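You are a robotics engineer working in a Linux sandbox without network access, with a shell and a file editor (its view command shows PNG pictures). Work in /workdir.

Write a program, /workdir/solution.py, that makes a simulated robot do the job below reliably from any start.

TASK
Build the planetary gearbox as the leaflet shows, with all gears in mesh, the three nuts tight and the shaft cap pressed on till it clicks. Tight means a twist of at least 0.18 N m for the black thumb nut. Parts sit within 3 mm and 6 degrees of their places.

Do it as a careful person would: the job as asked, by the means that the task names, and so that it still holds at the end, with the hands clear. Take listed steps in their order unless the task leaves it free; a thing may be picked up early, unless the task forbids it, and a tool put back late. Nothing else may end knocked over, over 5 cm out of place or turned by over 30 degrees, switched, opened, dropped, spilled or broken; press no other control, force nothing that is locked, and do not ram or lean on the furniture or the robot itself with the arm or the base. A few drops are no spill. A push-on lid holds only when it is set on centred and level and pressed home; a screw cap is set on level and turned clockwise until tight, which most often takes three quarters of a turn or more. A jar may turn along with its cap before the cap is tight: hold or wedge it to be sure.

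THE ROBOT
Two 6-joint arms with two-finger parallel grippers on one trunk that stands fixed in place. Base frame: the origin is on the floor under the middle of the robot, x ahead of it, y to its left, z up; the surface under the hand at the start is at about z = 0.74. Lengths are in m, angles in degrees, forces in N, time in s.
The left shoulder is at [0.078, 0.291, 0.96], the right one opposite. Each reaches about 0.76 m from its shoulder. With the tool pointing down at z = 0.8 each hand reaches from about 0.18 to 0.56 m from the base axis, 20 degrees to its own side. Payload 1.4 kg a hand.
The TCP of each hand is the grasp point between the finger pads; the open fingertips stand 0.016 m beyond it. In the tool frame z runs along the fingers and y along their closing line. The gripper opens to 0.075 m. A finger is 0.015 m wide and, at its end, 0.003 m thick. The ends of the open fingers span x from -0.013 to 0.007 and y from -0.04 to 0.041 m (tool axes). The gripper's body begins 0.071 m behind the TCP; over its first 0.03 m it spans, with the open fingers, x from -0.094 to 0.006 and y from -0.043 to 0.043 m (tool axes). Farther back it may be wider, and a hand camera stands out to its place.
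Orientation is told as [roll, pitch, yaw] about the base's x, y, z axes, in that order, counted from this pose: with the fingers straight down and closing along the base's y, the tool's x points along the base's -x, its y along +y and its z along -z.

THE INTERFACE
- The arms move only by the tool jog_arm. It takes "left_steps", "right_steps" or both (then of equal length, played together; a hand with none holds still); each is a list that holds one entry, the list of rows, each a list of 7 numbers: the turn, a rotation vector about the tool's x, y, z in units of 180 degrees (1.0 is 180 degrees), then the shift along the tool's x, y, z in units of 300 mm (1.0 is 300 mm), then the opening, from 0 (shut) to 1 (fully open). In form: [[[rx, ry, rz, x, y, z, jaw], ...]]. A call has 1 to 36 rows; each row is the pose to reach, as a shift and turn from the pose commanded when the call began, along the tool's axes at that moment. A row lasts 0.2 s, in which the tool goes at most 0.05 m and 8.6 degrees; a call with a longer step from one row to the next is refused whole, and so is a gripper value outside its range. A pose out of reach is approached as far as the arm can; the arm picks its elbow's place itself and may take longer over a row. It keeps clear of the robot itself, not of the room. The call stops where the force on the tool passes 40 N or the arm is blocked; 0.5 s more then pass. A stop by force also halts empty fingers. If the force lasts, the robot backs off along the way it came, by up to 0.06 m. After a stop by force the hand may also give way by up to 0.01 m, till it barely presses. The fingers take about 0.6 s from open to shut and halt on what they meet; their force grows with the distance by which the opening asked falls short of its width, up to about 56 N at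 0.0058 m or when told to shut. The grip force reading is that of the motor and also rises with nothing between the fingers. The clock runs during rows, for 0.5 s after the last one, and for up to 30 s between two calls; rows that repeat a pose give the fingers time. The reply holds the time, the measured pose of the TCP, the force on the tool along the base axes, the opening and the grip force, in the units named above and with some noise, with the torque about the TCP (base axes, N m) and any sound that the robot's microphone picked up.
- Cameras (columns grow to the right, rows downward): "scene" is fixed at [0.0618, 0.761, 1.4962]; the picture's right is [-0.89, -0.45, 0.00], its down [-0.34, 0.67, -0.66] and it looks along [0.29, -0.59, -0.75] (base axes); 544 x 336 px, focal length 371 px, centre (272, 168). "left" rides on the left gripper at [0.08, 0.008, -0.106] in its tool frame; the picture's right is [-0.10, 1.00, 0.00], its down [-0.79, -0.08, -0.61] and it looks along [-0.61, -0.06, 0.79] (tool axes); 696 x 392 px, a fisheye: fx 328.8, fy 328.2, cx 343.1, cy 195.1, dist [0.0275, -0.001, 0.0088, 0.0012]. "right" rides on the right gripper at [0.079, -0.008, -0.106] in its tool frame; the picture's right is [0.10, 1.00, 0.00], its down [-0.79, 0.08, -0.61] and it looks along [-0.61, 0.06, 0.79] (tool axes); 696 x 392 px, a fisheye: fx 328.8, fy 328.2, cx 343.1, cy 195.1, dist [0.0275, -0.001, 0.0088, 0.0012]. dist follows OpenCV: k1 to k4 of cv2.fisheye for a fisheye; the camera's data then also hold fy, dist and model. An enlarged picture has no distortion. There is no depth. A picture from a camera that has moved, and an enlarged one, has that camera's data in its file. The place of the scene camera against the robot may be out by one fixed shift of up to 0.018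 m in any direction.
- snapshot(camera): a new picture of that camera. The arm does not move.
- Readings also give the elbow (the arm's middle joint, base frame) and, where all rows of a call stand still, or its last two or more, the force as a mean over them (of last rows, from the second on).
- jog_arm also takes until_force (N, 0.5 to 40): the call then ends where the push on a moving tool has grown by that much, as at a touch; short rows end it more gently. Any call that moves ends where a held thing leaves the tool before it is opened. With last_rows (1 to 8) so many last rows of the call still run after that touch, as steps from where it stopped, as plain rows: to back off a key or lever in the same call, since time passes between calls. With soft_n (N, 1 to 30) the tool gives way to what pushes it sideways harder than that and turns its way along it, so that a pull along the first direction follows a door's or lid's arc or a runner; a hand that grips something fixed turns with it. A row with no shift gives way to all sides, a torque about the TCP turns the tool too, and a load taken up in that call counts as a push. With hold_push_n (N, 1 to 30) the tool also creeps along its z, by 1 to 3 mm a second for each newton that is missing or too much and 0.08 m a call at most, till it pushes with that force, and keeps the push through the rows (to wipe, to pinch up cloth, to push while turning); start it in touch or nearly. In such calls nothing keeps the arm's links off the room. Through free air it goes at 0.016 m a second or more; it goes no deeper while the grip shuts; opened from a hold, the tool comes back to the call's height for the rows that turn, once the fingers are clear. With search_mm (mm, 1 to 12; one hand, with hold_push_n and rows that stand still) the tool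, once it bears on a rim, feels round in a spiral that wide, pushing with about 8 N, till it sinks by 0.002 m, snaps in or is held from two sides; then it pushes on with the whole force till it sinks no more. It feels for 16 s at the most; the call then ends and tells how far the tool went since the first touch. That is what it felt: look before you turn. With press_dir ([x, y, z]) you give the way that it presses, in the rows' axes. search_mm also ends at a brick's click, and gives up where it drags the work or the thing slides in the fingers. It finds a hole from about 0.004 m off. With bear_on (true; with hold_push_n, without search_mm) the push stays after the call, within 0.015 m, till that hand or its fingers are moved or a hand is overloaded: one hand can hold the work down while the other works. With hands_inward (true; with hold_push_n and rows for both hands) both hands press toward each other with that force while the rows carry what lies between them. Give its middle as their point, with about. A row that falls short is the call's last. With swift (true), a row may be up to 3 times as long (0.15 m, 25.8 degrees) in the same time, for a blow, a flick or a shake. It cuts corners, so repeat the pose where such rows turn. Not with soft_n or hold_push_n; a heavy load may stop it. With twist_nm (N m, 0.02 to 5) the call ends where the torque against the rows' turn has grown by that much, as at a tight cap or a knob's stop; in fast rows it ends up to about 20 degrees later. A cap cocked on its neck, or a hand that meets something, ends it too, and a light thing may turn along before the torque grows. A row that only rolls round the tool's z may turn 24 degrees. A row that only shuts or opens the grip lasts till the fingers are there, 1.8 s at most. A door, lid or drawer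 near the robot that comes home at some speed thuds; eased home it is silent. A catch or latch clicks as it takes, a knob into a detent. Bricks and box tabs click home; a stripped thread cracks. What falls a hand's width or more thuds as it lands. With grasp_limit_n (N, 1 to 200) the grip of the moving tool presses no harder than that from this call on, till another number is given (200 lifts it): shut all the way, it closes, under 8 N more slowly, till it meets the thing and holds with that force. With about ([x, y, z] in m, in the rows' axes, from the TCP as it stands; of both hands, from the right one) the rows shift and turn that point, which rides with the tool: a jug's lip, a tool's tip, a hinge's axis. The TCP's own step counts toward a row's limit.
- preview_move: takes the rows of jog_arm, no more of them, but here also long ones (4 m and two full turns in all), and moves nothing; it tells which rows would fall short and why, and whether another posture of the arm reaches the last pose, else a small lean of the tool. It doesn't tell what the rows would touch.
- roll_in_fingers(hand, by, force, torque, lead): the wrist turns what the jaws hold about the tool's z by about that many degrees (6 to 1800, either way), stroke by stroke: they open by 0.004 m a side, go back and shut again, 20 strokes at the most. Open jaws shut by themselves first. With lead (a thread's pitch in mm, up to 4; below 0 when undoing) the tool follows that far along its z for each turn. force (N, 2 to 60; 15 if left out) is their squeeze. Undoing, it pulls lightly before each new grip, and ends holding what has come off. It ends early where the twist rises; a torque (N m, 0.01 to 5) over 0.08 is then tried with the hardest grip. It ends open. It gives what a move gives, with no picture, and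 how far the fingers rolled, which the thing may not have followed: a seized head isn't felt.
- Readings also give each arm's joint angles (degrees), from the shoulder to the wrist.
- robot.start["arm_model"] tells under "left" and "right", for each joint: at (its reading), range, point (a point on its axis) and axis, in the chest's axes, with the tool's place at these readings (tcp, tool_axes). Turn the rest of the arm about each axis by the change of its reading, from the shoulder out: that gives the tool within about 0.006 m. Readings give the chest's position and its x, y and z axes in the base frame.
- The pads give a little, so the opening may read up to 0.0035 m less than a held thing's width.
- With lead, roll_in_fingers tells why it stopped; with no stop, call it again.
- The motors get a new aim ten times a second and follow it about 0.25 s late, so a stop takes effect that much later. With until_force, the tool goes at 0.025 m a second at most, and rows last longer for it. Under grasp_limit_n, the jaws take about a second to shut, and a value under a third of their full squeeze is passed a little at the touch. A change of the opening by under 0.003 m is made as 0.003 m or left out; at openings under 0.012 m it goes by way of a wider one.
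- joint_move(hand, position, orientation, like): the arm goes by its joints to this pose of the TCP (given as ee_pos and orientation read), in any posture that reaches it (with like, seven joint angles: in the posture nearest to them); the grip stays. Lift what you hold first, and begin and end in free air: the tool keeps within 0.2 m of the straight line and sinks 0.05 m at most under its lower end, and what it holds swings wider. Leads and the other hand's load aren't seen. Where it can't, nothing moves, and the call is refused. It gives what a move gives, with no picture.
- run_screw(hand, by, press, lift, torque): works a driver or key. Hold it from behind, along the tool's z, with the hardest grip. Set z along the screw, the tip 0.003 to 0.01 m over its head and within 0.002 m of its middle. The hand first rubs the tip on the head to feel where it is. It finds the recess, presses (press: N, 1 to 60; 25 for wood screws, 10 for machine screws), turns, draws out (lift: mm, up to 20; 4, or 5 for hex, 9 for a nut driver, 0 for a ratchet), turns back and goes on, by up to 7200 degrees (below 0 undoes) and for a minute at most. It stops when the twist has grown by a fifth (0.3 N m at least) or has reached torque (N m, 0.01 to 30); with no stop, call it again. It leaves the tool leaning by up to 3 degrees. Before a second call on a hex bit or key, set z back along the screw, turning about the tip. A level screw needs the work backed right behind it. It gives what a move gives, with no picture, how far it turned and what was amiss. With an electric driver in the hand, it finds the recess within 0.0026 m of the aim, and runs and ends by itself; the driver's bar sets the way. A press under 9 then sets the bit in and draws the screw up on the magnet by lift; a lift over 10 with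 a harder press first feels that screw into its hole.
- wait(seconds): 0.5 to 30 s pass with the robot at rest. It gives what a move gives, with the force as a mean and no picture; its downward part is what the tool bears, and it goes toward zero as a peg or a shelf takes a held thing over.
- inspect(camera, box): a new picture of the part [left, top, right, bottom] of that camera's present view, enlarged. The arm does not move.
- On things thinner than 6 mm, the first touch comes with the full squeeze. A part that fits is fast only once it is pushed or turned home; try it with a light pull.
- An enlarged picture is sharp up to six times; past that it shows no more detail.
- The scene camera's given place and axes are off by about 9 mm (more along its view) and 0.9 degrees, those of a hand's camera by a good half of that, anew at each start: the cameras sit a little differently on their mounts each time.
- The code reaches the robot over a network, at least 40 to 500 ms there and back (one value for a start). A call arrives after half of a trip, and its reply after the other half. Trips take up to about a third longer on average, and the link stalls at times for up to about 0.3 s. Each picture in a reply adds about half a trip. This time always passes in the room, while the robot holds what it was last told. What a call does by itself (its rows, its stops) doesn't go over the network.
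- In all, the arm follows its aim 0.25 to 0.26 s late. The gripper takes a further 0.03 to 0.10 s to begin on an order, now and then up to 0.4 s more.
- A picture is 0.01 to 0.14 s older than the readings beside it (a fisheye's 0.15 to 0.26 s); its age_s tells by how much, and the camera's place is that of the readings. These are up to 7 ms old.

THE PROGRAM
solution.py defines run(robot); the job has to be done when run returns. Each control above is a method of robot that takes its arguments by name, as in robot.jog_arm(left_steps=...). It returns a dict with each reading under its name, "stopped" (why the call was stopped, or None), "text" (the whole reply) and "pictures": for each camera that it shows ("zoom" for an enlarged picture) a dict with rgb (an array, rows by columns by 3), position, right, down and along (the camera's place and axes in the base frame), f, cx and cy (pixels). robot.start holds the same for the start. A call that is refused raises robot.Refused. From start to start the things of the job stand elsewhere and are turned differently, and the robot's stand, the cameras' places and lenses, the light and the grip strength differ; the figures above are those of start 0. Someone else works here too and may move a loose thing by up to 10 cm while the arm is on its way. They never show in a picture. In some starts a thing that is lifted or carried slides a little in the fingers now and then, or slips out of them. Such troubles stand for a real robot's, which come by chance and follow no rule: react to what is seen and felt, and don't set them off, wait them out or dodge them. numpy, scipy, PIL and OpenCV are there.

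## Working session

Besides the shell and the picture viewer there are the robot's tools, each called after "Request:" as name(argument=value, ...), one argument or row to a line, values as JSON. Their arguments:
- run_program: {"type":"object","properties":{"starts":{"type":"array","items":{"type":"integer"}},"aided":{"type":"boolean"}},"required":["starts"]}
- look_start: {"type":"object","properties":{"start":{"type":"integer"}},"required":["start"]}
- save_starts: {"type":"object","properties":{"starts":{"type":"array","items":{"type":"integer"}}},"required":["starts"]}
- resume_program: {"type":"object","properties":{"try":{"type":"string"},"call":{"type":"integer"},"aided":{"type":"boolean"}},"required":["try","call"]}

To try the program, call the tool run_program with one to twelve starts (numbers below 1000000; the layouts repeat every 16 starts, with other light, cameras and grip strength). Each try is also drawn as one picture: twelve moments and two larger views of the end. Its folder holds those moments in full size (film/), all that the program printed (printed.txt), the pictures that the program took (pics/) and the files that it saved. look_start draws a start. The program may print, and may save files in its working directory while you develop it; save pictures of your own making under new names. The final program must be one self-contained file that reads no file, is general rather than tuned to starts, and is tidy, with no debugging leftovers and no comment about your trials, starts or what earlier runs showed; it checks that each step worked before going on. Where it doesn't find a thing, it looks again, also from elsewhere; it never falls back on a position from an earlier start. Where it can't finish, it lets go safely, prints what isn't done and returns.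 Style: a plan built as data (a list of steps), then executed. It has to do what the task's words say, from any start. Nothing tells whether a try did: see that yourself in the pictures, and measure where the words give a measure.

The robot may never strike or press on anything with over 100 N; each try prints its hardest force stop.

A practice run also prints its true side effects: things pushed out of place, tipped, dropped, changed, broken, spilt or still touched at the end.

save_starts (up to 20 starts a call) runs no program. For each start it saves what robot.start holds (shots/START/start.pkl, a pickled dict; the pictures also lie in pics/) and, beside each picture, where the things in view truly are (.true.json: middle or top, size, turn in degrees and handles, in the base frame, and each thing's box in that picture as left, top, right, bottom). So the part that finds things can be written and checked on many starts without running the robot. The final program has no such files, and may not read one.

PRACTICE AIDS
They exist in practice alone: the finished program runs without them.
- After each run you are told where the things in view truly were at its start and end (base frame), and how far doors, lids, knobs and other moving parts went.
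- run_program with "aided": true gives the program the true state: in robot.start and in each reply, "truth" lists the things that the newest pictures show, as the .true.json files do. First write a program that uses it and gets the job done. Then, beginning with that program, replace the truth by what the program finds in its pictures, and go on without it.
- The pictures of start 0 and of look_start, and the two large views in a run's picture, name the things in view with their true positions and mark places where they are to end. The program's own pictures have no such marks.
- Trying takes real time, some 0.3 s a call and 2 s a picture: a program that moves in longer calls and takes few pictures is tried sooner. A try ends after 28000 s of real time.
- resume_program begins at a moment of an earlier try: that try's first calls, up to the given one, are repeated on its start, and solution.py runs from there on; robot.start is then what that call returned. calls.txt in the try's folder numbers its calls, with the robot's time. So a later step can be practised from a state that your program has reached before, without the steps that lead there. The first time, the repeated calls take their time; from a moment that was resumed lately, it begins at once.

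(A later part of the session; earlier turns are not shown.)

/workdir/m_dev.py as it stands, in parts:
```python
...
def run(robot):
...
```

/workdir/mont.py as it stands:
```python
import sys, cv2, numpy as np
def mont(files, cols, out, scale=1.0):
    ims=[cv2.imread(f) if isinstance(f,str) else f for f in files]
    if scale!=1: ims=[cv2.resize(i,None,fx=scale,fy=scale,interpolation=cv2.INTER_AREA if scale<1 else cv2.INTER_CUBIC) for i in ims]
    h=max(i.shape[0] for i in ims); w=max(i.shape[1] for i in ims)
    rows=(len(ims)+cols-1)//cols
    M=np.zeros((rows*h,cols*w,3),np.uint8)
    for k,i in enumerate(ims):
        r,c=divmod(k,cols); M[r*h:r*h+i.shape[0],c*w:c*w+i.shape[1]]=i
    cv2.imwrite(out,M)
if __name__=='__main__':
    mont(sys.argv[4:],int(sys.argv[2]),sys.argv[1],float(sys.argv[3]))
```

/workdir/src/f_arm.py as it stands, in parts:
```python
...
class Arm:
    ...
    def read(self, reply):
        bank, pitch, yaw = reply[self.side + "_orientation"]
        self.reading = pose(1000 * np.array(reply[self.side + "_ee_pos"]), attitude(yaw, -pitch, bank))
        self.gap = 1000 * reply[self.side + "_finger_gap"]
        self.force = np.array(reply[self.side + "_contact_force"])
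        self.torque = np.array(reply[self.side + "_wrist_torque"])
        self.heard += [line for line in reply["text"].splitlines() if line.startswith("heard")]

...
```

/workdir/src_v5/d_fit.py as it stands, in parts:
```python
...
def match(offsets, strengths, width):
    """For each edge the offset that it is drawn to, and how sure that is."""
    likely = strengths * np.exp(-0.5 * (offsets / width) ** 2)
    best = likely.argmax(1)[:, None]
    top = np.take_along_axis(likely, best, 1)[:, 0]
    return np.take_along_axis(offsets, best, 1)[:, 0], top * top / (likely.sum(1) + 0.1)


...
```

```bash
cd /workdir; cat src/i_ways.py src/k_fasten.py src/m_plan.py; cat hooks.py m_dev.py t16.py lg.py
```

```text
# ------------------------------------------------------------------ choosing an arm, a grip and a way to the seat

NIP = np.array([0.5, 0.0, 12.5])
TILTS = (0, 10, 20, 28, 36, 44, 49)
ROUND = range(0, 180, 15)
GRIPS = {  # where in the part, direction of closing, width, height of the fingertips
    "base": [((0, 0), a, 8, 92) for a in ROUND],
    "spacer": [((0, 0), a, 16, 2) for a in ROUND],
    "red carrier": [(polar(21, a), a + 90, 17, 2.5) for a in THIRDS],
    "yellow carrier": [(polar(21, a), a + 90, 17, 21) for a in THIRDS],
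    "ring": [(polar(51, a + b), a + b, 6, 13.5) for a in THIRDS for b in (30, 45, 60, 75, 90)],
    "planet": [((0, 0), a, 16, 11.5) for a in ROUND],
    "sun": [((0, 0), a, 18, 23) for a in ROUND],
    "bridge": [(polar(r, a), a + 90, 18, 1.8) for a in THIRDS for r in (30, 42)],
    "nut": [((0, 0), a, 26, 5) for a in ROUND],
    "crank": [((0, 0), a, 28, 2) for a in (75, 90, 105)] + [((38, 0), a, 14, 16) for a in ROUND],
    "cap": [((0, 0), a, 19, 3.5) for a in ROUND],
}
OPEN_TO_LEAVE = 8.0
TOOTH = 30  # degrees from one tooth of a planet or sun to the next
SHOULDER_PLATE = np.array(list(itertools.product(range(114, 163, 12), range(-440, 441, 10), [860])), float)
Take = namedtuple("Take", "cost wider higher aside")  # the fingers open less, grip higher and aside as room gets scarce
TAKES = [Take(0, 15, 0, 0), Take(1.5, 9, 0, 0), Take(2.5, 9, 3, 0), Take(3, 9, 2, 3), Take(3, 9, 2, -3)]
Way = namedtuple("Way", "cost body arm grip seat yaw")


class Grip:
    """A way to hold a part: the tool's pose in the part's frame."""

    def __init__(self, xy, closing, width, tips, tilt, wider):
        axes = attitude(closing - 90, tilt)
        depth = ((NIP - FINGER[0].corners) @ axes[2]).max()
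        self.hold = pose(np.r_[xy, tips + depth] - axes @ NIP, axes)
        self.width, self.tips, self.tilt, self.opening = width, tips, tilt, width + wider


def grips_of(kind, take):
    return [Grip(xy + polar(take.aside, closing + 90), closing + flip, width, tips + take.higher, tilt, take.wider)
            for tilt in TILTS for xy, closing, width, tips in GRIPS[kind] for flip in (0, 180)]


class Seat(namedtuple("Seat", "host place yaws entry gearing rim", defaults=[None, 0])):
    """Where a part is to go: a place in a host's frame, the yaws allowed there, the top of what it slides onto,
    the carrier whose turn its teeth follow and by what ratio, and how high over the seat a rim stands close beside it."""

    def at(self, yaw, above=0.0):
        local = upright(self.place + above * UP, yaw)
        return self.host.at() @ local if self.host else local

    def depth(self):
        return self.entry - self.place[2]

    def meshed(self, yaw):
        """The nearest yaw at which the teeth fit into the gaps."""
        return yaw + wrap(self.gearing[1] * yaw_of(self.gearing[0].local()) - yaw, TOOTH) if self.gearing else yaw


class Room:
    """Rates poses of the hand among the things as they stand."""

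    def __init__(self, bodies):
        self.points = np.vstack([SHOULDER_PLATE, *(apply(body.at(), body.shape.skin) for body in bodies)])
        self.known = {}

    def rate(self, arm, tool, gap, most, slant=False):
        """The strain of going down to a pose and the height at which the hand has to stop above it, at most `most`."""
        key = (arm.side, gap, *np.round(tool[:3].ravel(), 1))
            self.known[key] = np.inf, 0.0
            if arm.ease(tool) > 2:
                above = max(headroom(tool, gap, self.points, 2.0), TABLE - lowest_point(tool, gap))
                ease = min(arm.ease(shifted(tool, UP * rise)) for rise in (above, max(SAFE - tool[2, 3], 0)))
                if ease > 2 or (slant and arm.ease(shifted(tool, 35 * UP)) > 2 and arm.ease(arm.overhead(tool, SAFE)) > 0):
                    self.known[key] = (np.clip(22 - ease, 0, 25) / 10) ** 2, above
        strain, above = self.known[key]
        return (strain + above / 7 if above <= most else np.inf), above

    def landing(self, arm, hold, width, seat):
        """The cost, yaw and height of the best way to let a held part into a seat."""
        def rated(yaw):
            tool, most = seat.at(yaw) @ hold, max(seat.depth() - 6, 1.5)
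            cost, above = self.rate(arm, tool, width + OPEN_TO_LEAVE, most)
            if cost < np.inf:
                cost, above = max((cost, above), self.rate(arm, tool, width, most))
            return cost + arm.dislike(tool) + bool(seat.gearing) * max(above - 7, 0), yaw, above

        return min(rated(seat.meshed(yaw)) for yaw in seat.yaws)


def takings(arms, things, candidates, take):
    """The ways to take one of some parts, cheapest first: cost, part, arm and grip."""
    room, found = Room(things), []
    for body, arm in itertools.product(candidates, arms):
        at = body.at()
        for grip in grips_of(body.kind, take) if norm(at[:2, 3] - arm.shoulder[:2]) < 720 else ():
            strain, _ = room.rate(arm, at @ grip.hold, grip.opening, 1.0, slant=body.parent is None)
            if strain < np.inf:
                found.append((take.cost + ((grip.tilt - 10) / 12) ** 2 + strain + arm.dislike(at @ grip.hold), body, arm, grip))
    return sorted(found, key=lambda taking: taking[0])


def ways_to(seats, arms, things, candidates):
    """For each seat, the cheapest way to bring one of some parts there; where there is none, its cost is endless."""
    room = Room([thing for thing in things if thing not in candidates])
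    ways = [Way(np.inf, None, None, None, seat, None) for seat in seats]
    for take in TAKES:
        for cost, body, arm, grip in takings(arms, things, candidates, take) if any(take.cost < way.cost for way in ways) else ():
            for k, way in enumerate(ways):
                if cost < way.cost:
                    landing, yaw, _ = room.landing(arm, grip.hold, grip.width, way.seat)
                    if cost + landing < way.cost:
                        ways[k] = Way(cost + landing, body, arm, grip, way.seat, yaw)
    return ways
# ------------------------------------------------------------------ nuts and cap

THREAD, PITCH = 6.0, 1.0  # how far a nut runs down its post, and how far in a turn
TWIST = 0.3  # N m
STROKE_STEP, LONGEST_STROKE, LAST_STROKES = 7.5, 165.0, 22.5
BEAR_DOWN = 11.0  # how far below a nut the hand aims to hold the gearbox still with its weight
OPEN_TO_SWING = 20.0


class Fitter(Workshop):
    """Adds the moves that make things fast."""

    def best_stroke(self, nut):
        """The arm, the grip and the falling yaws of the longest stroke round a nut."""
        room, seat = Room(self.things(but=nut)), nut.seat
        xy, _, width, tips = GRIPS["nut"][0]
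        strokes = []
        for arm, tilt in itertools.product(self.arms, TILTS[:5]):
            grip = Grip(xy, 90, width, tips, tilt, OPEN_TO_SWING)
            yaws = arm.bearing(seat.at(0)[:3, 3]) - yaw_of(seat.at(0)) + np.arange(LONGEST_STROKE / 2, -90, -STROKE_STEP)
            free = [room.rate(arm, seat.at(yaw, -THREAD) @ grip.hold, grip.opening, 0.5)[0] < 2 for yaw in yaws]
            for is_free, run in itertools.groupby(zip(free, yaws), key=lambda pair: pair[0]):
                run = [yaw for _, yaw in run]
                if is_free and len(run) > 4:
                    dislike = arm.dislike(seat.at(run[0]) @ grip.hold)
                    strokes.append((len(run) - abs(tilt - 10) / 6 + (arm is self.working) - 3 * dislike, arm, grip, run))
        if not strokes:
            raise Trouble("no hand has room to turn the nut")
        return max(strokes, key=lambda stroke: stroke[0])[1:]

    def tighten(self):
        """Turns the last nut down its thread, stroke by stroke, until it twice withstands the twist:
        the hand is stopped by it, or the whole gearbox is dragged round."""
        nut = self.seated[-1]
        seat, (arm, grip, yaws) = nut.seat, self.best_stroke(nut)
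        dlog("STROKE", arm.side, grip.tilt, yaws[0], yaws[-1])

        def tool(yaw, above=0.0):
            return seat.at(yaw, nut.local()[2, 3] - seat.place[2] + above) @ grip.hold

        self.use(arm).opening = grip.opening
        self.travel(arm, tool(yaws[0], 25), rest=2)
        self.watch(arm, seat, nut)
        arm.move(tool(yaws[0]), stride=8, rest=2)
        withstood = 0
        for stroke in itertools.count():
            arm.set_opening(0)
            if not arm.holds(grip.width):
                raise Trouble("the grip on the nut missed")
            to_go = 360 * THREAD / PITCH - nut.wound
            last = withstood or to_go < 2 * STROKE_STEP
            if last:
                arm.move(tool(yaws[0], -BEAR_DOWN), stride=4, rest=2)
            ahead = [yaw for yaw in yaws[1:] if yaws[0] - yaw < (LAST_STROKES + 1 if last else to_go)]
            reply = arm.move(*(tool(yaw, -BEAR_DOWN if last else -1.5) for yaw in ahead),
                             swing=4 if last else 8, dwell=0, twist_nm=TWIST)
            turn = wrap(-yaw_of(inverse(seat.at(yaws[0])) @ arm.at() @ inverse(grip.hold)) - 90) + 90
            dlog("stroke", stroke, "to go %.0f" % to_go, "by %.1f" % turn, withstood, reply["stopped"], nut.local()[2, 3])
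            nut.wound += turn
            nut.anchor = nut.anchor @ upright(-UP * PITCH * turn / 360, -turn)
            back = [tool(yaw) for yaw in np.linspace(yaws[0] - turn, yaws[0], int(abs(turn) / 21) + 2)]
            arm.follow([*back[:1] * (3 if last else 0), grip.opening, *back[1:]], rest=2, swift=True)
            arm.take_bearings()
            before = yaw_of(self.base.at())
            if last or stroke % 4 == 3:
                self.belief.loosen(nut.slot, [0, 0, 0.3, 0, 0, 9])
                self.watch(arm, seat, nut, [turned(pose(), -UP * share * turn, nut.at()[:3, 3]) for share in (0.5, 1) if last])
                if norm(difference(arm.aim(), tool(yaws[0]))) > 3:
                    arm.move(tool(yaws[0]), stride=8, rest=2)
            signs = bool(reply["stopped"]) + bool(wrap(before - yaw_of(self.base.at())) > 4)
            withstood = withstood + signs if signs else 0
            if withstood >= 2 or to_go < -540:
                break
        self.rise(arm)
        dlog("tight at", nut.local()[:3, 3])
        if withstood < 2 or nut.local()[2, 3] > seat.place[2] - THREAD + 1.5:
            raise Trouble("the nut doesn't come tight")

    def clicked(self):
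        return any("snap" in sound or "click" in sound for arm in self.arms for sound in arm.heard)

    def press_cap(self):
        """Presses the cap, which rests on the shaft, straight down until it clicks."""
        cap = self.seated[-1]
        if self.clicked():
            return
        for _, _, arm, grip in takings(self.arms, self.bodies, [cap], TAKES[0])[:1]:
            self.grasp(arm, cap, grip)
            held = arm.at()
            for depth in (10, 16, 22):
                if not self.clicked():
                    arm.move(shifted(held, -depth * UP), stride=2.5, rest=3)
            arm.follow([*arm.line(arm.aim(), held, 5, 7), held, grip.width + OPEN_TO_LEAVE], rest=0)
            self.rise(arm)
        if not self.clicked():
            raise Trouble("the cap hasn't clicked")
# ------------------------------------------------------------------ the plan

BETWEEN_POSTS = [a + b for a in THIRDS for b in (47, 60, 73)]


def on_posts(z):
    return lambda shop: [Seat(shop.base, np.r_[polar(POST_CIRCLE, a), z], ANY_YAW, POST_TOP) for a in THIRDS]


def on_shaft(z, yaws=ANY_YAW):
    return lambda shop: [Seat(shop.base, z * UP, yaws, SHAFT_TOP)]


def over_posts(z):
    return lambda shop: [Seat(shop.base, z * UP, THIRDS, POST_TOP)]


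def last_seated(shop, kind):
    return [body for body in shop.seated if body.kind == kind][-1]


def on_pins(kind, z):
    """Planets on a carrier's pins, turned so that their teeth meet the gaps of the ring."""
    def seats(shop):
        host = last_seated(shop, kind)
        return [Seat(host, np.r_[polar(PIN_CIRCLE, a), z], range(0, 360, TOOTH), z + 18, (host, -3), 28) for a in THIRDS]
    return seats


def between_planets(kind, z):
    """A sun gear on the shaft, turned so that its teeth meet the gaps of a carrier's planets."""
    return lambda shop: [Seat(shop.base, z * UP, range(0, 360, TOOTH), SHAFT_TOP, (last_seated(shop, kind), 4))]


def on_hexagon(shop):
    return [Seat(last_seated(shop, "sun"), 36 * UP, range(30, 360, 60), 47)]


PLAN = [  # what is done, by which move, and with what
    ("finding the parts", Fitter.survey),
    ("standing the base within reach", Fitter.stand_base),
    *3 * [("a spacer on a post", Fitter.fit, "spacer", on_posts(14))],
    ("the red carrier on the shaft", Fitter.fit, "red carrier", on_shaft(14, BETWEEN_POSTS)),
    ("the lower ring gear", Fitter.fit, "ring", over_posts(24)),
    *3 * [("a lower planet", Fitter.fit, "planet", on_pins("red carrier", 10))],
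    ("the yellow carrier", Fitter.fit, "yellow carrier", between_planets("red carrier", 24)),
    ("the upper ring gear", Fitter.fit, "ring", over_posts(52)),
    *3 * [("an upper planet", Fitter.fit, "planet", on_pins("yellow carrier", 28))],
    ("the sun gear", Fitter.fit, "sun", between_planets("yellow carrier", 52)),
    ("the bridge", Fitter.fit, "bridge", over_posts(80)),
    *3 * [("a nut on a post", Fitter.fit, "nut", on_posts(94)), ("tightening a nut", Fitter.tighten)],
    ("the crank", Fitter.fit, "crank", on_hexagon),
    ("the cap on the shaft", Fitter.fit, "cap", on_shaft(102.5)),
    ("pressing the cap home", Fitter.press_cap),
]
KIT = ["base", *(step[2] for step in PLAN if step[1] is Fitter.fit)]
# ---- dev hooks (not part of the final program)
import os, pickle, sys, time, types, io
np.set_printoptions(precision=2, suppress=True, linewidth=170)
class DEV: calls=0; n=0; views=[]; log=None; t=0.0; keep=False
def dlog(*a):
    if DEV.log is None: DEV.log=open('dev.txt','w',buffering=1)
    print(f'[{DEV.calls} {DEV.t:.0f}s]',*a,file=DEV.log)
class Counting:
    def __init__(s,robot): s.r=robot; s.start=robot.start; s.Refused=robot.Refused
    def __getattr__(s,name):
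        def call(**kw):
            DEV.calls+=1
            r=getattr(s.r,name)(**kw); DEV.t=r.get('time',DEV.t); DEV.last=r
            if name not in ('inspect','snapshot'):
                side=kw.get('hand') or ('left' if 'left_steps' in kw else 'right')
                opts={k:v for k,v in kw.items() if not k.endswith('_steps')}; rows=kw.get(side+'_steps',[[]])[0]
                extra=[l for l in r['text'].split('\n') if not l.startswith(('left_','right_','time','chest','left joints allow','right joints allow'))]
                dlog('  ',name,side,len(rows),opts or '',np.array(r[side+'_ee_pos'])*1000,r[side+'_orientation'],'F',r[side+'_contact_force'],'T',r[side+'_wrist_torque'],'gap %.1f'%(1000*r[side+'_finger_gap']),r[side+'_finger_force'],' | '.join(extra)[:300])
            if 'truth' in r: DEV.truth=r['truth']
            return r
        return call
def overlay(view,shape,at,others,name):
    im=np.ascontiguousarray((255*(view.rgb[...,::-1]/255)**0.7).astype(np.uint8)); o=Outline(view,shape,at,others)
    for p,w in zip(o.pixels,o.weight): cv2.circle(im,tuple(int(v) for v in p*16),16,(0,255,0) if w>0.5 else (255,0,255),-1,cv2.LINE_AA,4)
    cv2.putText(im,name,(5,24),0,0.8,(255,255,255),2); os.makedirs('fits',exist_ok=True); cv2.imwrite('fits/'+name.replace(' ','_')+'.jpg',im,[1,80])
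_sight=Scene.sight
def sight(self,arm,view,body):
    t=time.time(); exp=body.at(); fit,take=_sight(self,arm,view,body); DEV.n+=1
    name=f'{DEV.n:04d} c{DEV.calls} {body.kind} {fit.score:.2f}'
    dlog(f'fit {DEV.n}',arm.side[0],body.kind,f'score {fit.score:.2f} n {fit.count} d',difference(fit.at,exp),'at',fit.at[:3,3],f'yaw {yaw_of(fit.at):.1f} ({time.time()-t:.1f}s)')
    oth=self.in_the_way(arm,body); overlay(view,body.shape,fit.at,oth,name)
    if DEV.keep and body.kind in DEV.keep: DEV.views.append(dict(n=DEV.n,kind=body.kind,rgb=view.rgb.astype(np.uint8),f=view.f,c=view.centre,cam=view.camera,at=fit.at,exp=exp,tool=arm.at(),gap=arm.gap,score=fit.score))
    return fit,take
Scene.sight=sight
def dump(scene):
    sd=np.sqrt(np.diag(scene.belief.spread))
    for a in scene.arms: dlog(a.side,'errors',scene.belief.mean[a.errors],'sd',sd[a.errors],'mount',scene.belief.mean[a.mount_error],sd[a.mount_error])
    for b in scene.bodies: dlog(' ',b.kind,b.at()[:3,3],'yaw %.1f'%yaw_of(b.at()),sd[b.slot])
    dlog('sizes',{k:round(float(scene.belief.mean[i]),2) for k,i in scene.sizes.items()})
    dlog('missing',[b.kind for b in scene.missing])
class Saver(pickle.Pickler):
    def persistent_id(s,o):
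        if isinstance(o,Counting): return ('robot',)
        if isinstance(o,Shape) and any(v is o for v in SHAPES.values()): return ('shape',next(k for k,v in SHAPES.items() if v is o))
        if isinstance(o,type) and globals().get(o.__name__) is o and o.__module__==Scene.__module__: return ('class',o.__name__)
def save(obj,name):
    with open(name,'wb') as f: Saver(f).dump((obj,DEV.calls,DEV.n))
def restore(name,robot):
    class U(pickle.Unpickler):
        def persistent_load(s,p): return robot if p[0]=='robot' else SHAPES[p[1]] if p[0]=='shape' else globals()[p[1]]
    obj,DEV.calls,DEV.n=U(open(name,'rb')).load(); return obj
_follow=Arm.follow
def follow(self,path,rest=1,**o):
    r=_follow(self,path,rest,**o); want=self.command
    if len(path)>1: dlog('     lag',self.reading[:3,3]-want[:3,3],rotvec(self.reading[:3,:3]@want[:3,:3].T))
    return r
Arm.follow=follow

import traceback
def truth_line():
    t=getattr(DEV,'truth',None)
    return '; '.join(f"{x['name']} {np.array(x.get('middle',x.get('top')))*1000}" for x in t) if t else ''
def run(robot):
    robot=Counting(robot)
    cfg=dict(resume=None,stop=99,extra=None,keep=(),attempts=4); cfg['t0']=robot.start.get('time',999); exec(open('/workdir/cfg.py').read(),cfg); DEV.keep=cfg['keep']
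    if cfg['resume']:
        Arm.heard=[]
        shop=restore('/workdir/runs/'+cfg['resume'],robot)
        for a in shop.arms:
            if a.side+'_ee_pos' in robot.start: a.read(robot.start)
        if cfg.get('fix'): exec(open('/workdir/'+cfg['fix']).read(),globals()); fix(shop)
    else: shop=Fitter(robot,KIT); shop.k=0
    ok=True
    while ok and shop.k<min(cfg['stop'],len(PLAN)):
        name,move,*details=PLAN[shop.k]; ok=False
        for attempt in range(getattr(shop,'attempt',0),cfg['attempts']):
            shop.attempt=attempt; save(shop,f'state_{shop.k:02d}_c{DEV.calls}.pkl'); dlog('STEP',shop.k,name,attempt or '')
            try:
                if attempt: shop.recover()
                move(shop,*details); ok=True; break
            except (Trouble,robot.Refused) as e:
                print(DEV.calls,name,':',e); dlog('TROUBLE',repr(e))
        shop.k+=ok; shop.attempt=0
        if shop.k==1: dump(shop)
    save(shop,f'state_{shop.k:02d}_c{DEV.calls}.pkl')
    if cfg['extra']: exec(open('/workdir/'+cfg['extra']).read(),globals()); extra(shop,robot)
    dump(shop); shop.leave()
    if DEV.keep: pickle.dump(DEV.views,open('views.pkl','wb'))
    print('steps done',shop.k,'of',len(PLAN),'cpu %.0f'%time.process_time())
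from load import *
import json,os
dlog=lambda *a:None
class Counting: pass
def restore(name):
    class U(pickle.Unpickler):
        def persistent_load(s,p): return None if p[0]=='robot' else SHAPES[p[1]] if p[0]=='shape' else globals()[p[1]]
    return U(open(name,'rb')).load()[0]
def pic(run,name):
    p=json.load(open(f'runs/{run}/pics/{name}.json')); p['rgb']=cv2.imread(f'runs/{run}/pics/{name}.png')[...,::-1].copy(); return p
def true_cam(arm,p):
    arm.reading=camera_of(p)@inverse(arm.mount); return arm.camera()
def undist(arm,p,f=420,size=(900,760)):
    cam=true_cam(arm,p); u,v=np.meshgrid(np.arange(size[0])-size[0]/2,np.arange(size[1])-size[1]/2)
    pts=apply(cam,np.dstack([u/f,v/f,np.ones_like(u)])*100); px=arm.pixels(pts).astype('f')
    return View(cv2.remap(p['rgb'],px,None,cv2.INTER_CUBIC,borderMode=cv2.BORDER_REPLICATE),f,size[0]/2,size[1]/2,cam)
if __name__=='__main__':
    ims=[]
    for run in ('027_start20','027_start21','027_start22'):
        shop=restore(sorted(glob.glob(f'runs/{run}/state_01*'))[0])
        for fn in sorted(glob.glob(f'runs/{run}/pics/0[0-6]*_[lr]*.json'))[2:5]:
            name=os.path.basename(fn)[:-5]; arm=shop.left if 'left' in name else shop.right
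            v=undist(arm,pic(run,name)); im=np.ascontiguousarray(v.rgb[...,::-1].astype(np.uint8)); cv2.putText(im,run+name,(5,30),0,1,(255,255,255),2); ims.append(im)
    mont(ims,3,'v/m.png',0.6)
def zoom_of(run,call):
    ins=[int(l.split()[0]) for l in open(f'runs/{run}/calls.txt') if l.split()[-1:]==['inspect']]
    zs=sorted((os.path.basename(z)[:-5] for z in glob.glob(f'runs/{run}/pics/*zoom.json')),key=lambda z:int(z.split('_')[0]))
    assert len(ins)==len(zs),(len(ins),len(zs))
    return pic(run,zs[ins.index(call)])
def state_near(run,call):
    return restore(min(glob.glob(f'runs/{run}/state_*'),key=lambda s:abs(int(s.split('_c')[-1][:-4])-call)))
def logged_fits(run,kind):
    import re
    for l in open(f'runs/{run}/dev.txt'):
        m=re.match(r'\[(\d+) \d+s\] fit (\d+) (\w) (.*) score ([\d.]+) n (\d+) d \[(.*)\] at \[(.*)\] yaw (\S+)',l)
        if m and m[4]==kind: yield int(m[1]),m[3],float(m[5]),np.array(m[8].split(),float),float(m[9])
def view_at(run,call,side,shop=None):
    shop=shop or state_near(run,call); arm=shop.left if side=='l' else shop.right; p=zoom_of(run,call)
    return View(p['rgb'],p['f'],p['cx'],p['cy'],true_cam(arm,p)),arm,shop
def snaps_of(run):
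    calls=[int(l.split()[0]) for l in open(f'runs/{run}/calls.txt') if l.split()[-1:]==['snapshot']]
    names=sorted((os.path.basename(f)[:-5] for f in glob.glob(f'runs/{run}/pics/*_[lr]*t.json') if not os.path.basename(f).startswith('000')),key=lambda n:int(n.split('_')[0]))
    return dict(zip(calls,names)) if len(calls)==len(names) else (calls,names)
"""lg.py RUN [-s] [from to]  compact log; -s = summary lines only"""
import sys,re,glob
a=sys.argv[1:]; short='-s' in a; a=[x for x in a if x!='-s']
run=sorted(glob.glob(f'/workdir/runs/{a[0]}*'))[-1]; lo=int(a[1]) if len(a)>1 else 0; hi=int(a[2]) if len(a)>2 else 1e9
for l in open(run+'/dev.txt'):
    m=re.match(r'\[(\d+) ',l)
    if not m or not lo<=int(m[1])<=hi: continue
    if short and ('jog_arm' in l and 'stop' not in l.lower() and 'sound' not in l.lower() or re.search(r'\] +(fit \d+ .* score (0\.[6-9]|1\.)|(left|right) errors|[a-z ]+ \[.*yaw)',l)): continue
    l=re.sub(r' +',' ',l.replace('jog_arm ','').replace(', ',' ').replace('[ ','[').replace("'",'')); l=re.sub(r' \(\d+\.\ds\)','',l); l=re.sub(r'(\.\d)\d(?=[ \]])',r'\1',l) if ' fit ' not in l and ' T [' not in l else l
    print(l.rstrip()[:260])
```

```bash
cd /workdir; cat t43.py; echo ----; cat t45.py; echo ----; cat ed.py load.py; ls runs | tail -30; ls t4[4-9].py t5*.py 2>/dev/null
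```

```text
from t16 import *
import load,t16
for m in (load,t16): m.dlog=lambda *a:None
for run,names in (('035_start50',['258_left','469_left','629_left']),('033_start26',['796_left','798_left','847_left']),('033_start34',['278_left','293_left','331_right'])):
    for name in names:
        shop=state_near(run,int(name.split('_')[0])); arm=shop.left if 'left' in name else shop.right; p=pic(run,name); cam=true_cam(arm,p); arm.gap=30
        base=shop.base; b=base.at(); S=SHAPES['base']
        for x in shop.seated:
            if x.kind not in TURNING: S=S.joined(x.shape,upright(x.seat.place))
        base.shape=S; base.anchor=shifted(base.anchor,(70,40,0)); shop.lose(base)
        arm.overview=lambda:p['rgb']; arm.look=lambda *a:undist(arm,p,700,(1400,1200)); shop.travel=lambda *a,**k:None; shop.working=arm; shop.vantage=lambda *a,**k:pose()
        sc=[]; s0=shop.sight
        def sight(*a): r=s0(*a); sc.append(round(r[0].score,2)); return r
        shop.sight=sight; shop.discover(arm,b[:2,3],['base']); print(run,name,S.colour,sc,base in shop.bodies,difference(base.at(),b))
----
import re,glob,collections,numpy as np
acc=collections.defaultdict(list); rej=collections.defaultdict(list)
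for f in sorted(glob.glob('runs/03[356]_*/dev.txt')):
    L=open(f).read().split('\n'); run=f[5:16]
    for i,l in enumerate(L):
        if '] colour ' in l:
            m=re.match(r'\[(\d+) \d+s\] fit (\d+) (\w) (.*) score ([\d.]+) n (\d+) d \[(.*)\] at \[(.*)\]',L[i+1])
            if m and m[1]==l[1:].split()[0]: acc[m[4]].append((float(m[5]),run,m[2],l.split('colour')[1],m[8].split()))
for k,v in acc.items():
    v.sort(); print(k,len(v),np.percentile([x[0] for x in v],[5,50]),[(x[0],x[1][-2:],x[2]) for x in v[:5]])
print([x for x in acc['cap'][:4]])
----
def sub(f,a,b):
    f='/workdir/'+f; s=open(f).read(); assert s.count(a)==1,(f,a,s.count(a)); open(f,'w').write(s.replace(a,b))
def between(f,a,b,new):
    """replace from the start of a up to (not including) b"""
    f='/workdir/'+f; s=open(f).read(); i=s.index(a); j=s.index(b,i+1) if b else len(s); open(f,'w').write(s[:i]+new+s[j:])
import glob,pickle,sys
for _f in sorted(glob.glob('/workdir/src/[a-y]_*.py')): exec(compile(open(_f).read(),_f,'exec'))
from mont import mont
def view_of(p):
    R=np.c_[p['right'],p['down'],p['along']]; u,s,vt=np.linalg.svd(R)
    return View(p['rgb'],p['f'],p['cx'],p['cy'],pose(np.array(p['position'])*1000,u@vt))
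def draw(view,items,scale=1,gamma=0.7,crop=None):
    im=(255*(view.rgb[...,::-1]/255)**gamma).astype(np.uint8)
    if scale!=1: im=cv2.resize(im,None,fx=scale,fy=scale,interpolation=cv2.INTER_CUBIC)
    im=np.ascontiguousarray(im); allp=[]
    for k,(shape,at) in enumerate(items):
        o=Outline(view,shape,at,[it for j,it in enumerate(items) if j!=k]); allp.append(o.pixels)
        for p,sil in zip(o.pixels,o.weight>0.5):
            cv2.circle(im,tuple(int(v) for v in ((p+0.5)*scale-0.5)*16),14,(0,255,0) if sil else (255,0,255),-1,cv2.LINE_AA,4)
    if crop and len(allp[0]):
        lo=np.maximum(allp[0].min(0)-15,0)*scale; hi=(allp[0].max(0)+15)*scale
        im=im[int(lo[1]):int(hi[1]),int(lo[0]):int(hi[0])]; s=crop/max(im.shape[:2]); im=cv2.resize(im,None,fx=s,fy=s,interpolation=cv2.INTER_AREA if s<1 else cv2.INTER_CUBIC)
    return im
from scipy.spatial import cKDTree
np.set_printoptions(precision=2,suppress=True,linewidth=170)
def solve_shape(make,par,views,ats,free,reach=(2,1,0.6,0.4,0.3,0.3),prior=None,psig=1.5,others=None,verbose=True):
    """joint Gauss-Newton on shape parameters and one pose per view; prior: list of (mean,spread)"""
    par=dict(par); p0=dict(par); ats=list(ats)
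    for R in reach:
        S=make(par); Sd=[make({**par,k:par[k]+0.05}) for k in free]; n=len(free)
        H=np.zeros((n+6*len(views),)*2); g=np.zeros(len(H)); sc=[]
        for i,v in enumerate(views):
            ot=others[i] if others else ()
            pm,ps=prior[i] if prior else (ats[i],spread_of(10,3))
            f=refine(v,S,ats[i],pm,ps,ot,reach=R); ats[i]=at=f.at; sc.append(f.score)
            o=Outline(v,S,at,ot); s=v.scale_at(at[:3,3]); w=max(R*s*0.7,1)
            off,sure=match(*o.peaks(int(2.5*w+2)),w); W=sure*o.weight/(0.1*s+0.3)**2*0.25
            J=np.zeros((len(off),len(H))); J[:,n+6*i:n+6*i+6]=o.slopes(at)
            key=lambda p,a,w:np.c_[p,w*3]
            for k,S2 in enumerate(Sd):
                r2=S2.edges(apply(inverse(at),v.camera[:3,3])); d,j=cKDTree(key(r2[:,:3],0,r2[:,6:9])).query(key(o.points,0,o.away))
                dp=r2[j,:3]-o.points; al=o.along+r2[j,3:6]; al/=norm(al)[:,None]+1e-9
                dp-=(dp*al).sum(1)[:,None]*al
                dp[norm(dp)>0.2]=0
                J[:,k]=((v.project(apply(at,o.points+dp))-o.pixels)*o.normals).sum(1)/0.05
            H+=J.T@(J*W[:,None]); g+=J.T@(W*off); F=np.linalg.inv(ps)
            H[n+6*i:n+6*i+6,n+6*i:n+6*i+6]+=F; g[n+6*i:n+6*i+6]-=F@difference(at,pm)
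        for k,name in enumerate(free): H[k,k]+=1/psig**2; g[k]-=(par[name]-p0[name])/psig**2
        x=np.linalg.solve(H,g); sd=np.sqrt(np.diag(np.linalg.inv(H)))
        for k,name in enumerate(free): par[name]+=x[k]
        ats=[nudged(a,x[n+6*i:n+6*i+6]) for i,a in enumerate(ats)]
    if verbose: print('  '.join(f'{k}={par[k]:.2f}({sd[j]:.2f})' for j,k in enumerate(free)),'| scores',np.round(sc,2))
    return par,ats

def vw(e): return View(e['rgb'],e['f'],*e['c'],e['cam'])
033_start28
033_start29
033_start34
033_start36
033_start37
034_start25
035_start48
035_start49
035_start50
035_start51
035_start54
035_start55
035_start56
035_start57
035_start58
035_start61
035_start62
035_start63
036_start65
036_start66
036_start68
036_start69
036_start70
036_start71
036_start73
036_start74
036_start75
036_start76
036_start77
036_start79
t44.py
t45.py
t5.py
```

```bash
cd /workdir; cat runs/036_start74/printed.txt | head -30; cat runs/036_start69/printed.txt | head; ls runs/036_start74/state_* | tail -12; cat t44.py t46.py t47.py 2>/dev/null | head -90
```

```text
188 the lower ring gear : the ring has slipped from the fingers
455 the upper ring gear : a ring isn't to be found
616 the upper ring gear : a ring isn't to be found
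777 the upper ring gear : a ring isn't to be found
938 the upper ring gear : a ring isn't to be found
1099 the upper ring gear : a ring isn't to be found
1260 the upper ring gear : a ring isn't to be found
1422 the upper ring gear : a ring isn't to be found
1557 the upper ring gear : the ring isn't seen where it was
steps done 11 of 26 cpu 451
195 the lower ring gear : the ring has slipped from the fingers
225 a lower planet : the planet doesn't lie as it did
433 the bridge : the bridge has slipped from the fingers
489 the bridge : the bridge isn't seen where it was
497 the bridge : the bridge isn't seen where it was
505 the bridge : the bridge isn't seen where it was
513 the bridge : the bridge isn't seen where it was
522 the bridge : the bridge isn't seen where it was
steps done 26 of 26 cpu 431
runs/036_start74/state_08_c268.pkl
runs/036_start74/state_09_c291.pkl
runs/036_start74/state_10_c311.pkl
runs/036_start74/state_11_c1099.pkl
runs/036_start74/state_11_c1260.pkl
runs/036_start74/state_11_c1422.pkl
runs/036_start74/state_11_c1557.pkl
runs/036_start74/state_11_c329.pkl
runs/036_start74/state_11_c455.pkl
runs/036_start74/state_11_c616.pkl
runs/036_start74/state_11_c777.pkl
runs/036_start74/state_11_c938.pkl
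from t16 import *
ims=[]
run='036_start74'; shop=state_near(run,188); S=snaps_of(run); print(type(S), list(S.items())[8:14] if type(S)==dict else [len(x) for x in S])
names=sorted((os.path.basename(f)[:-5] for f in glob.glob(f'runs/{run}/pics/*_left.json')),key=lambda n:int(n.split('_')[0]))
for n in [n for n in names if int(n.split('_')[0])>140][:60]:
    p=pic(run,n); cam=true_cam(shop.left,p)
    if norm(cam[:2,3]-(380,420))>110: continue
    v=undist(shop.left,p,600,(1000,800)); q=v.project(np.array([450,410,760.])).astype(int); print(n,cam[:3,3])
    im=np.pad(v.rgb,((250,250),(250,250),(0,0)))[q[1]:q[1]+500,q[0]:q[0]+500,::-1]; ims.append((255*(im/255)**.7).astype(np.uint8))
    if len(ims)==2: break
ims.append(cv2.resize(cv2.imread('runs/036_start69/fits/0371_c489_bridge_0.65.jpg'),(500,500)))
mont(ims,3,'v/m2.png',0.9)
```

```bash
cd /workdir; cp -r src src_v6; cat > t46.py <<'E'
import re,glob,collections,numpy as np
acc=collections.defaultdict(list)
for f in sorted(glob.glob('runs/03[356]_*/dev.txt')):
    L=open(f).read().split('\n'); run=f[5:16]
    for i,l in enumerate(L):
        if '] colour ' in l:
            m=re.match(r'\[(\d+) \d+s\] fit (\d+) (\w) (.*) score ([\d.]+) n (\d+) d \[(.*)\] at \[(.*)\]',L[i+1])
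            c=l.split('colour')[1].split()
            if m and m[1]==l[1:].split()[0]: acc[m[4]].append((float(m[5]),float(c[2]),float(c[3]),float(m[8].split()[2]),run[-2:],m[2]))
for k,v in acc.items():
    a=np.array([x[:4] for x in v]); print(k,len(v),'score',np.sort(a[:,0])[:4],'sat',np.percentile(a[:,1],[0,50,100]),'val',np.sort(a[:,2])[:4],a[:,2].max(),'z',np.sort(a[:,3])[[0,1,2,-3,-2,-1]])
E
python t46.py
```

```text
bridge 35 score [0.55 0.9  0.9  0.9 ] sat [0.57 0.67 0.75] val [0.81 0.86 0.9  0.93] 1.16 z [729.42 731.85 732.98 753.01 755.04 764.09]
sun 34 score [0.75 0.76 0.77 0.78] sat [0.08  0.215 0.36 ] val [0.73 0.91 1.07 1.1 ] 1.42 z [740.74 743.3  743.32 744.68 744.82 744.93]
planet 209 score [0.71 0.71 0.72 0.72] sat [0.86 0.91 0.95] val [0.78 0.79 0.79 0.8 ] 1.46 z [739.17 739.35 739.86 744.09 744.72 744.83]
nut 102 score [0.78 0.78 0.79 0.79] sat [0.06  0.315 0.58 ] val [0.15 0.16 0.17 0.17] 0.27 z [744.34 744.35 744.43 747.38 747.91 750.33]
cap 37 score [0.47 0.47 0.65 0.66] sat [0.06 0.21 0.3 ] val [0.64 0.73 0.75 0.84] 1.25 z [729.45 735.79 737.79 744.9  744.94 747.7 ]
ring 73 score [0.54 0.75 0.78 0.79] sat [0.44 0.66 0.76] val [0.4  0.44 0.49 0.51] 1.05 z [733.25 733.8  735.76 752.72 753.28 756.73]
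yellow carrier 36 score [0.75 0.76 0.76 0.77] sat [0.84 0.91 0.94] val [0.76 0.79 0.84 0.88] 1.29 z [741.77 741.81 741.97 742.95 743.01 743.14]
red carrier 35 score [0.67 0.69 0.7  0.7 ] sat [0.82 0.86 0.9 ] val [0.96 0.98 1.   1.  ] 1.16 z [741.82 742.01 742.04 742.97 743.31 743.39]
spacer 103 score [0.84 0.85 0.85 0.86] sat [0.01 0.16 0.26] val [1.25 1.3  1.31 1.31] 1.6 z [741.09 741.28 741.34 742.45 742.52 742.56]
base 35 score [0.73 0.73 0.73 0.77] sat [0.04 0.27 0.46] val [0.2  0.21 0.22 0.22] 0.59 z [738.14 738.28 738.63 740.36 740.78 741.24]
crank 34 score [0.78 0.82 0.82 0.83] sat [0.8   0.845 0.89 ] val [0.73 0.73 0.75 0.83] 1.1 z [736.99 737.76 740.15 745.31 745.55 747.2 ]
```

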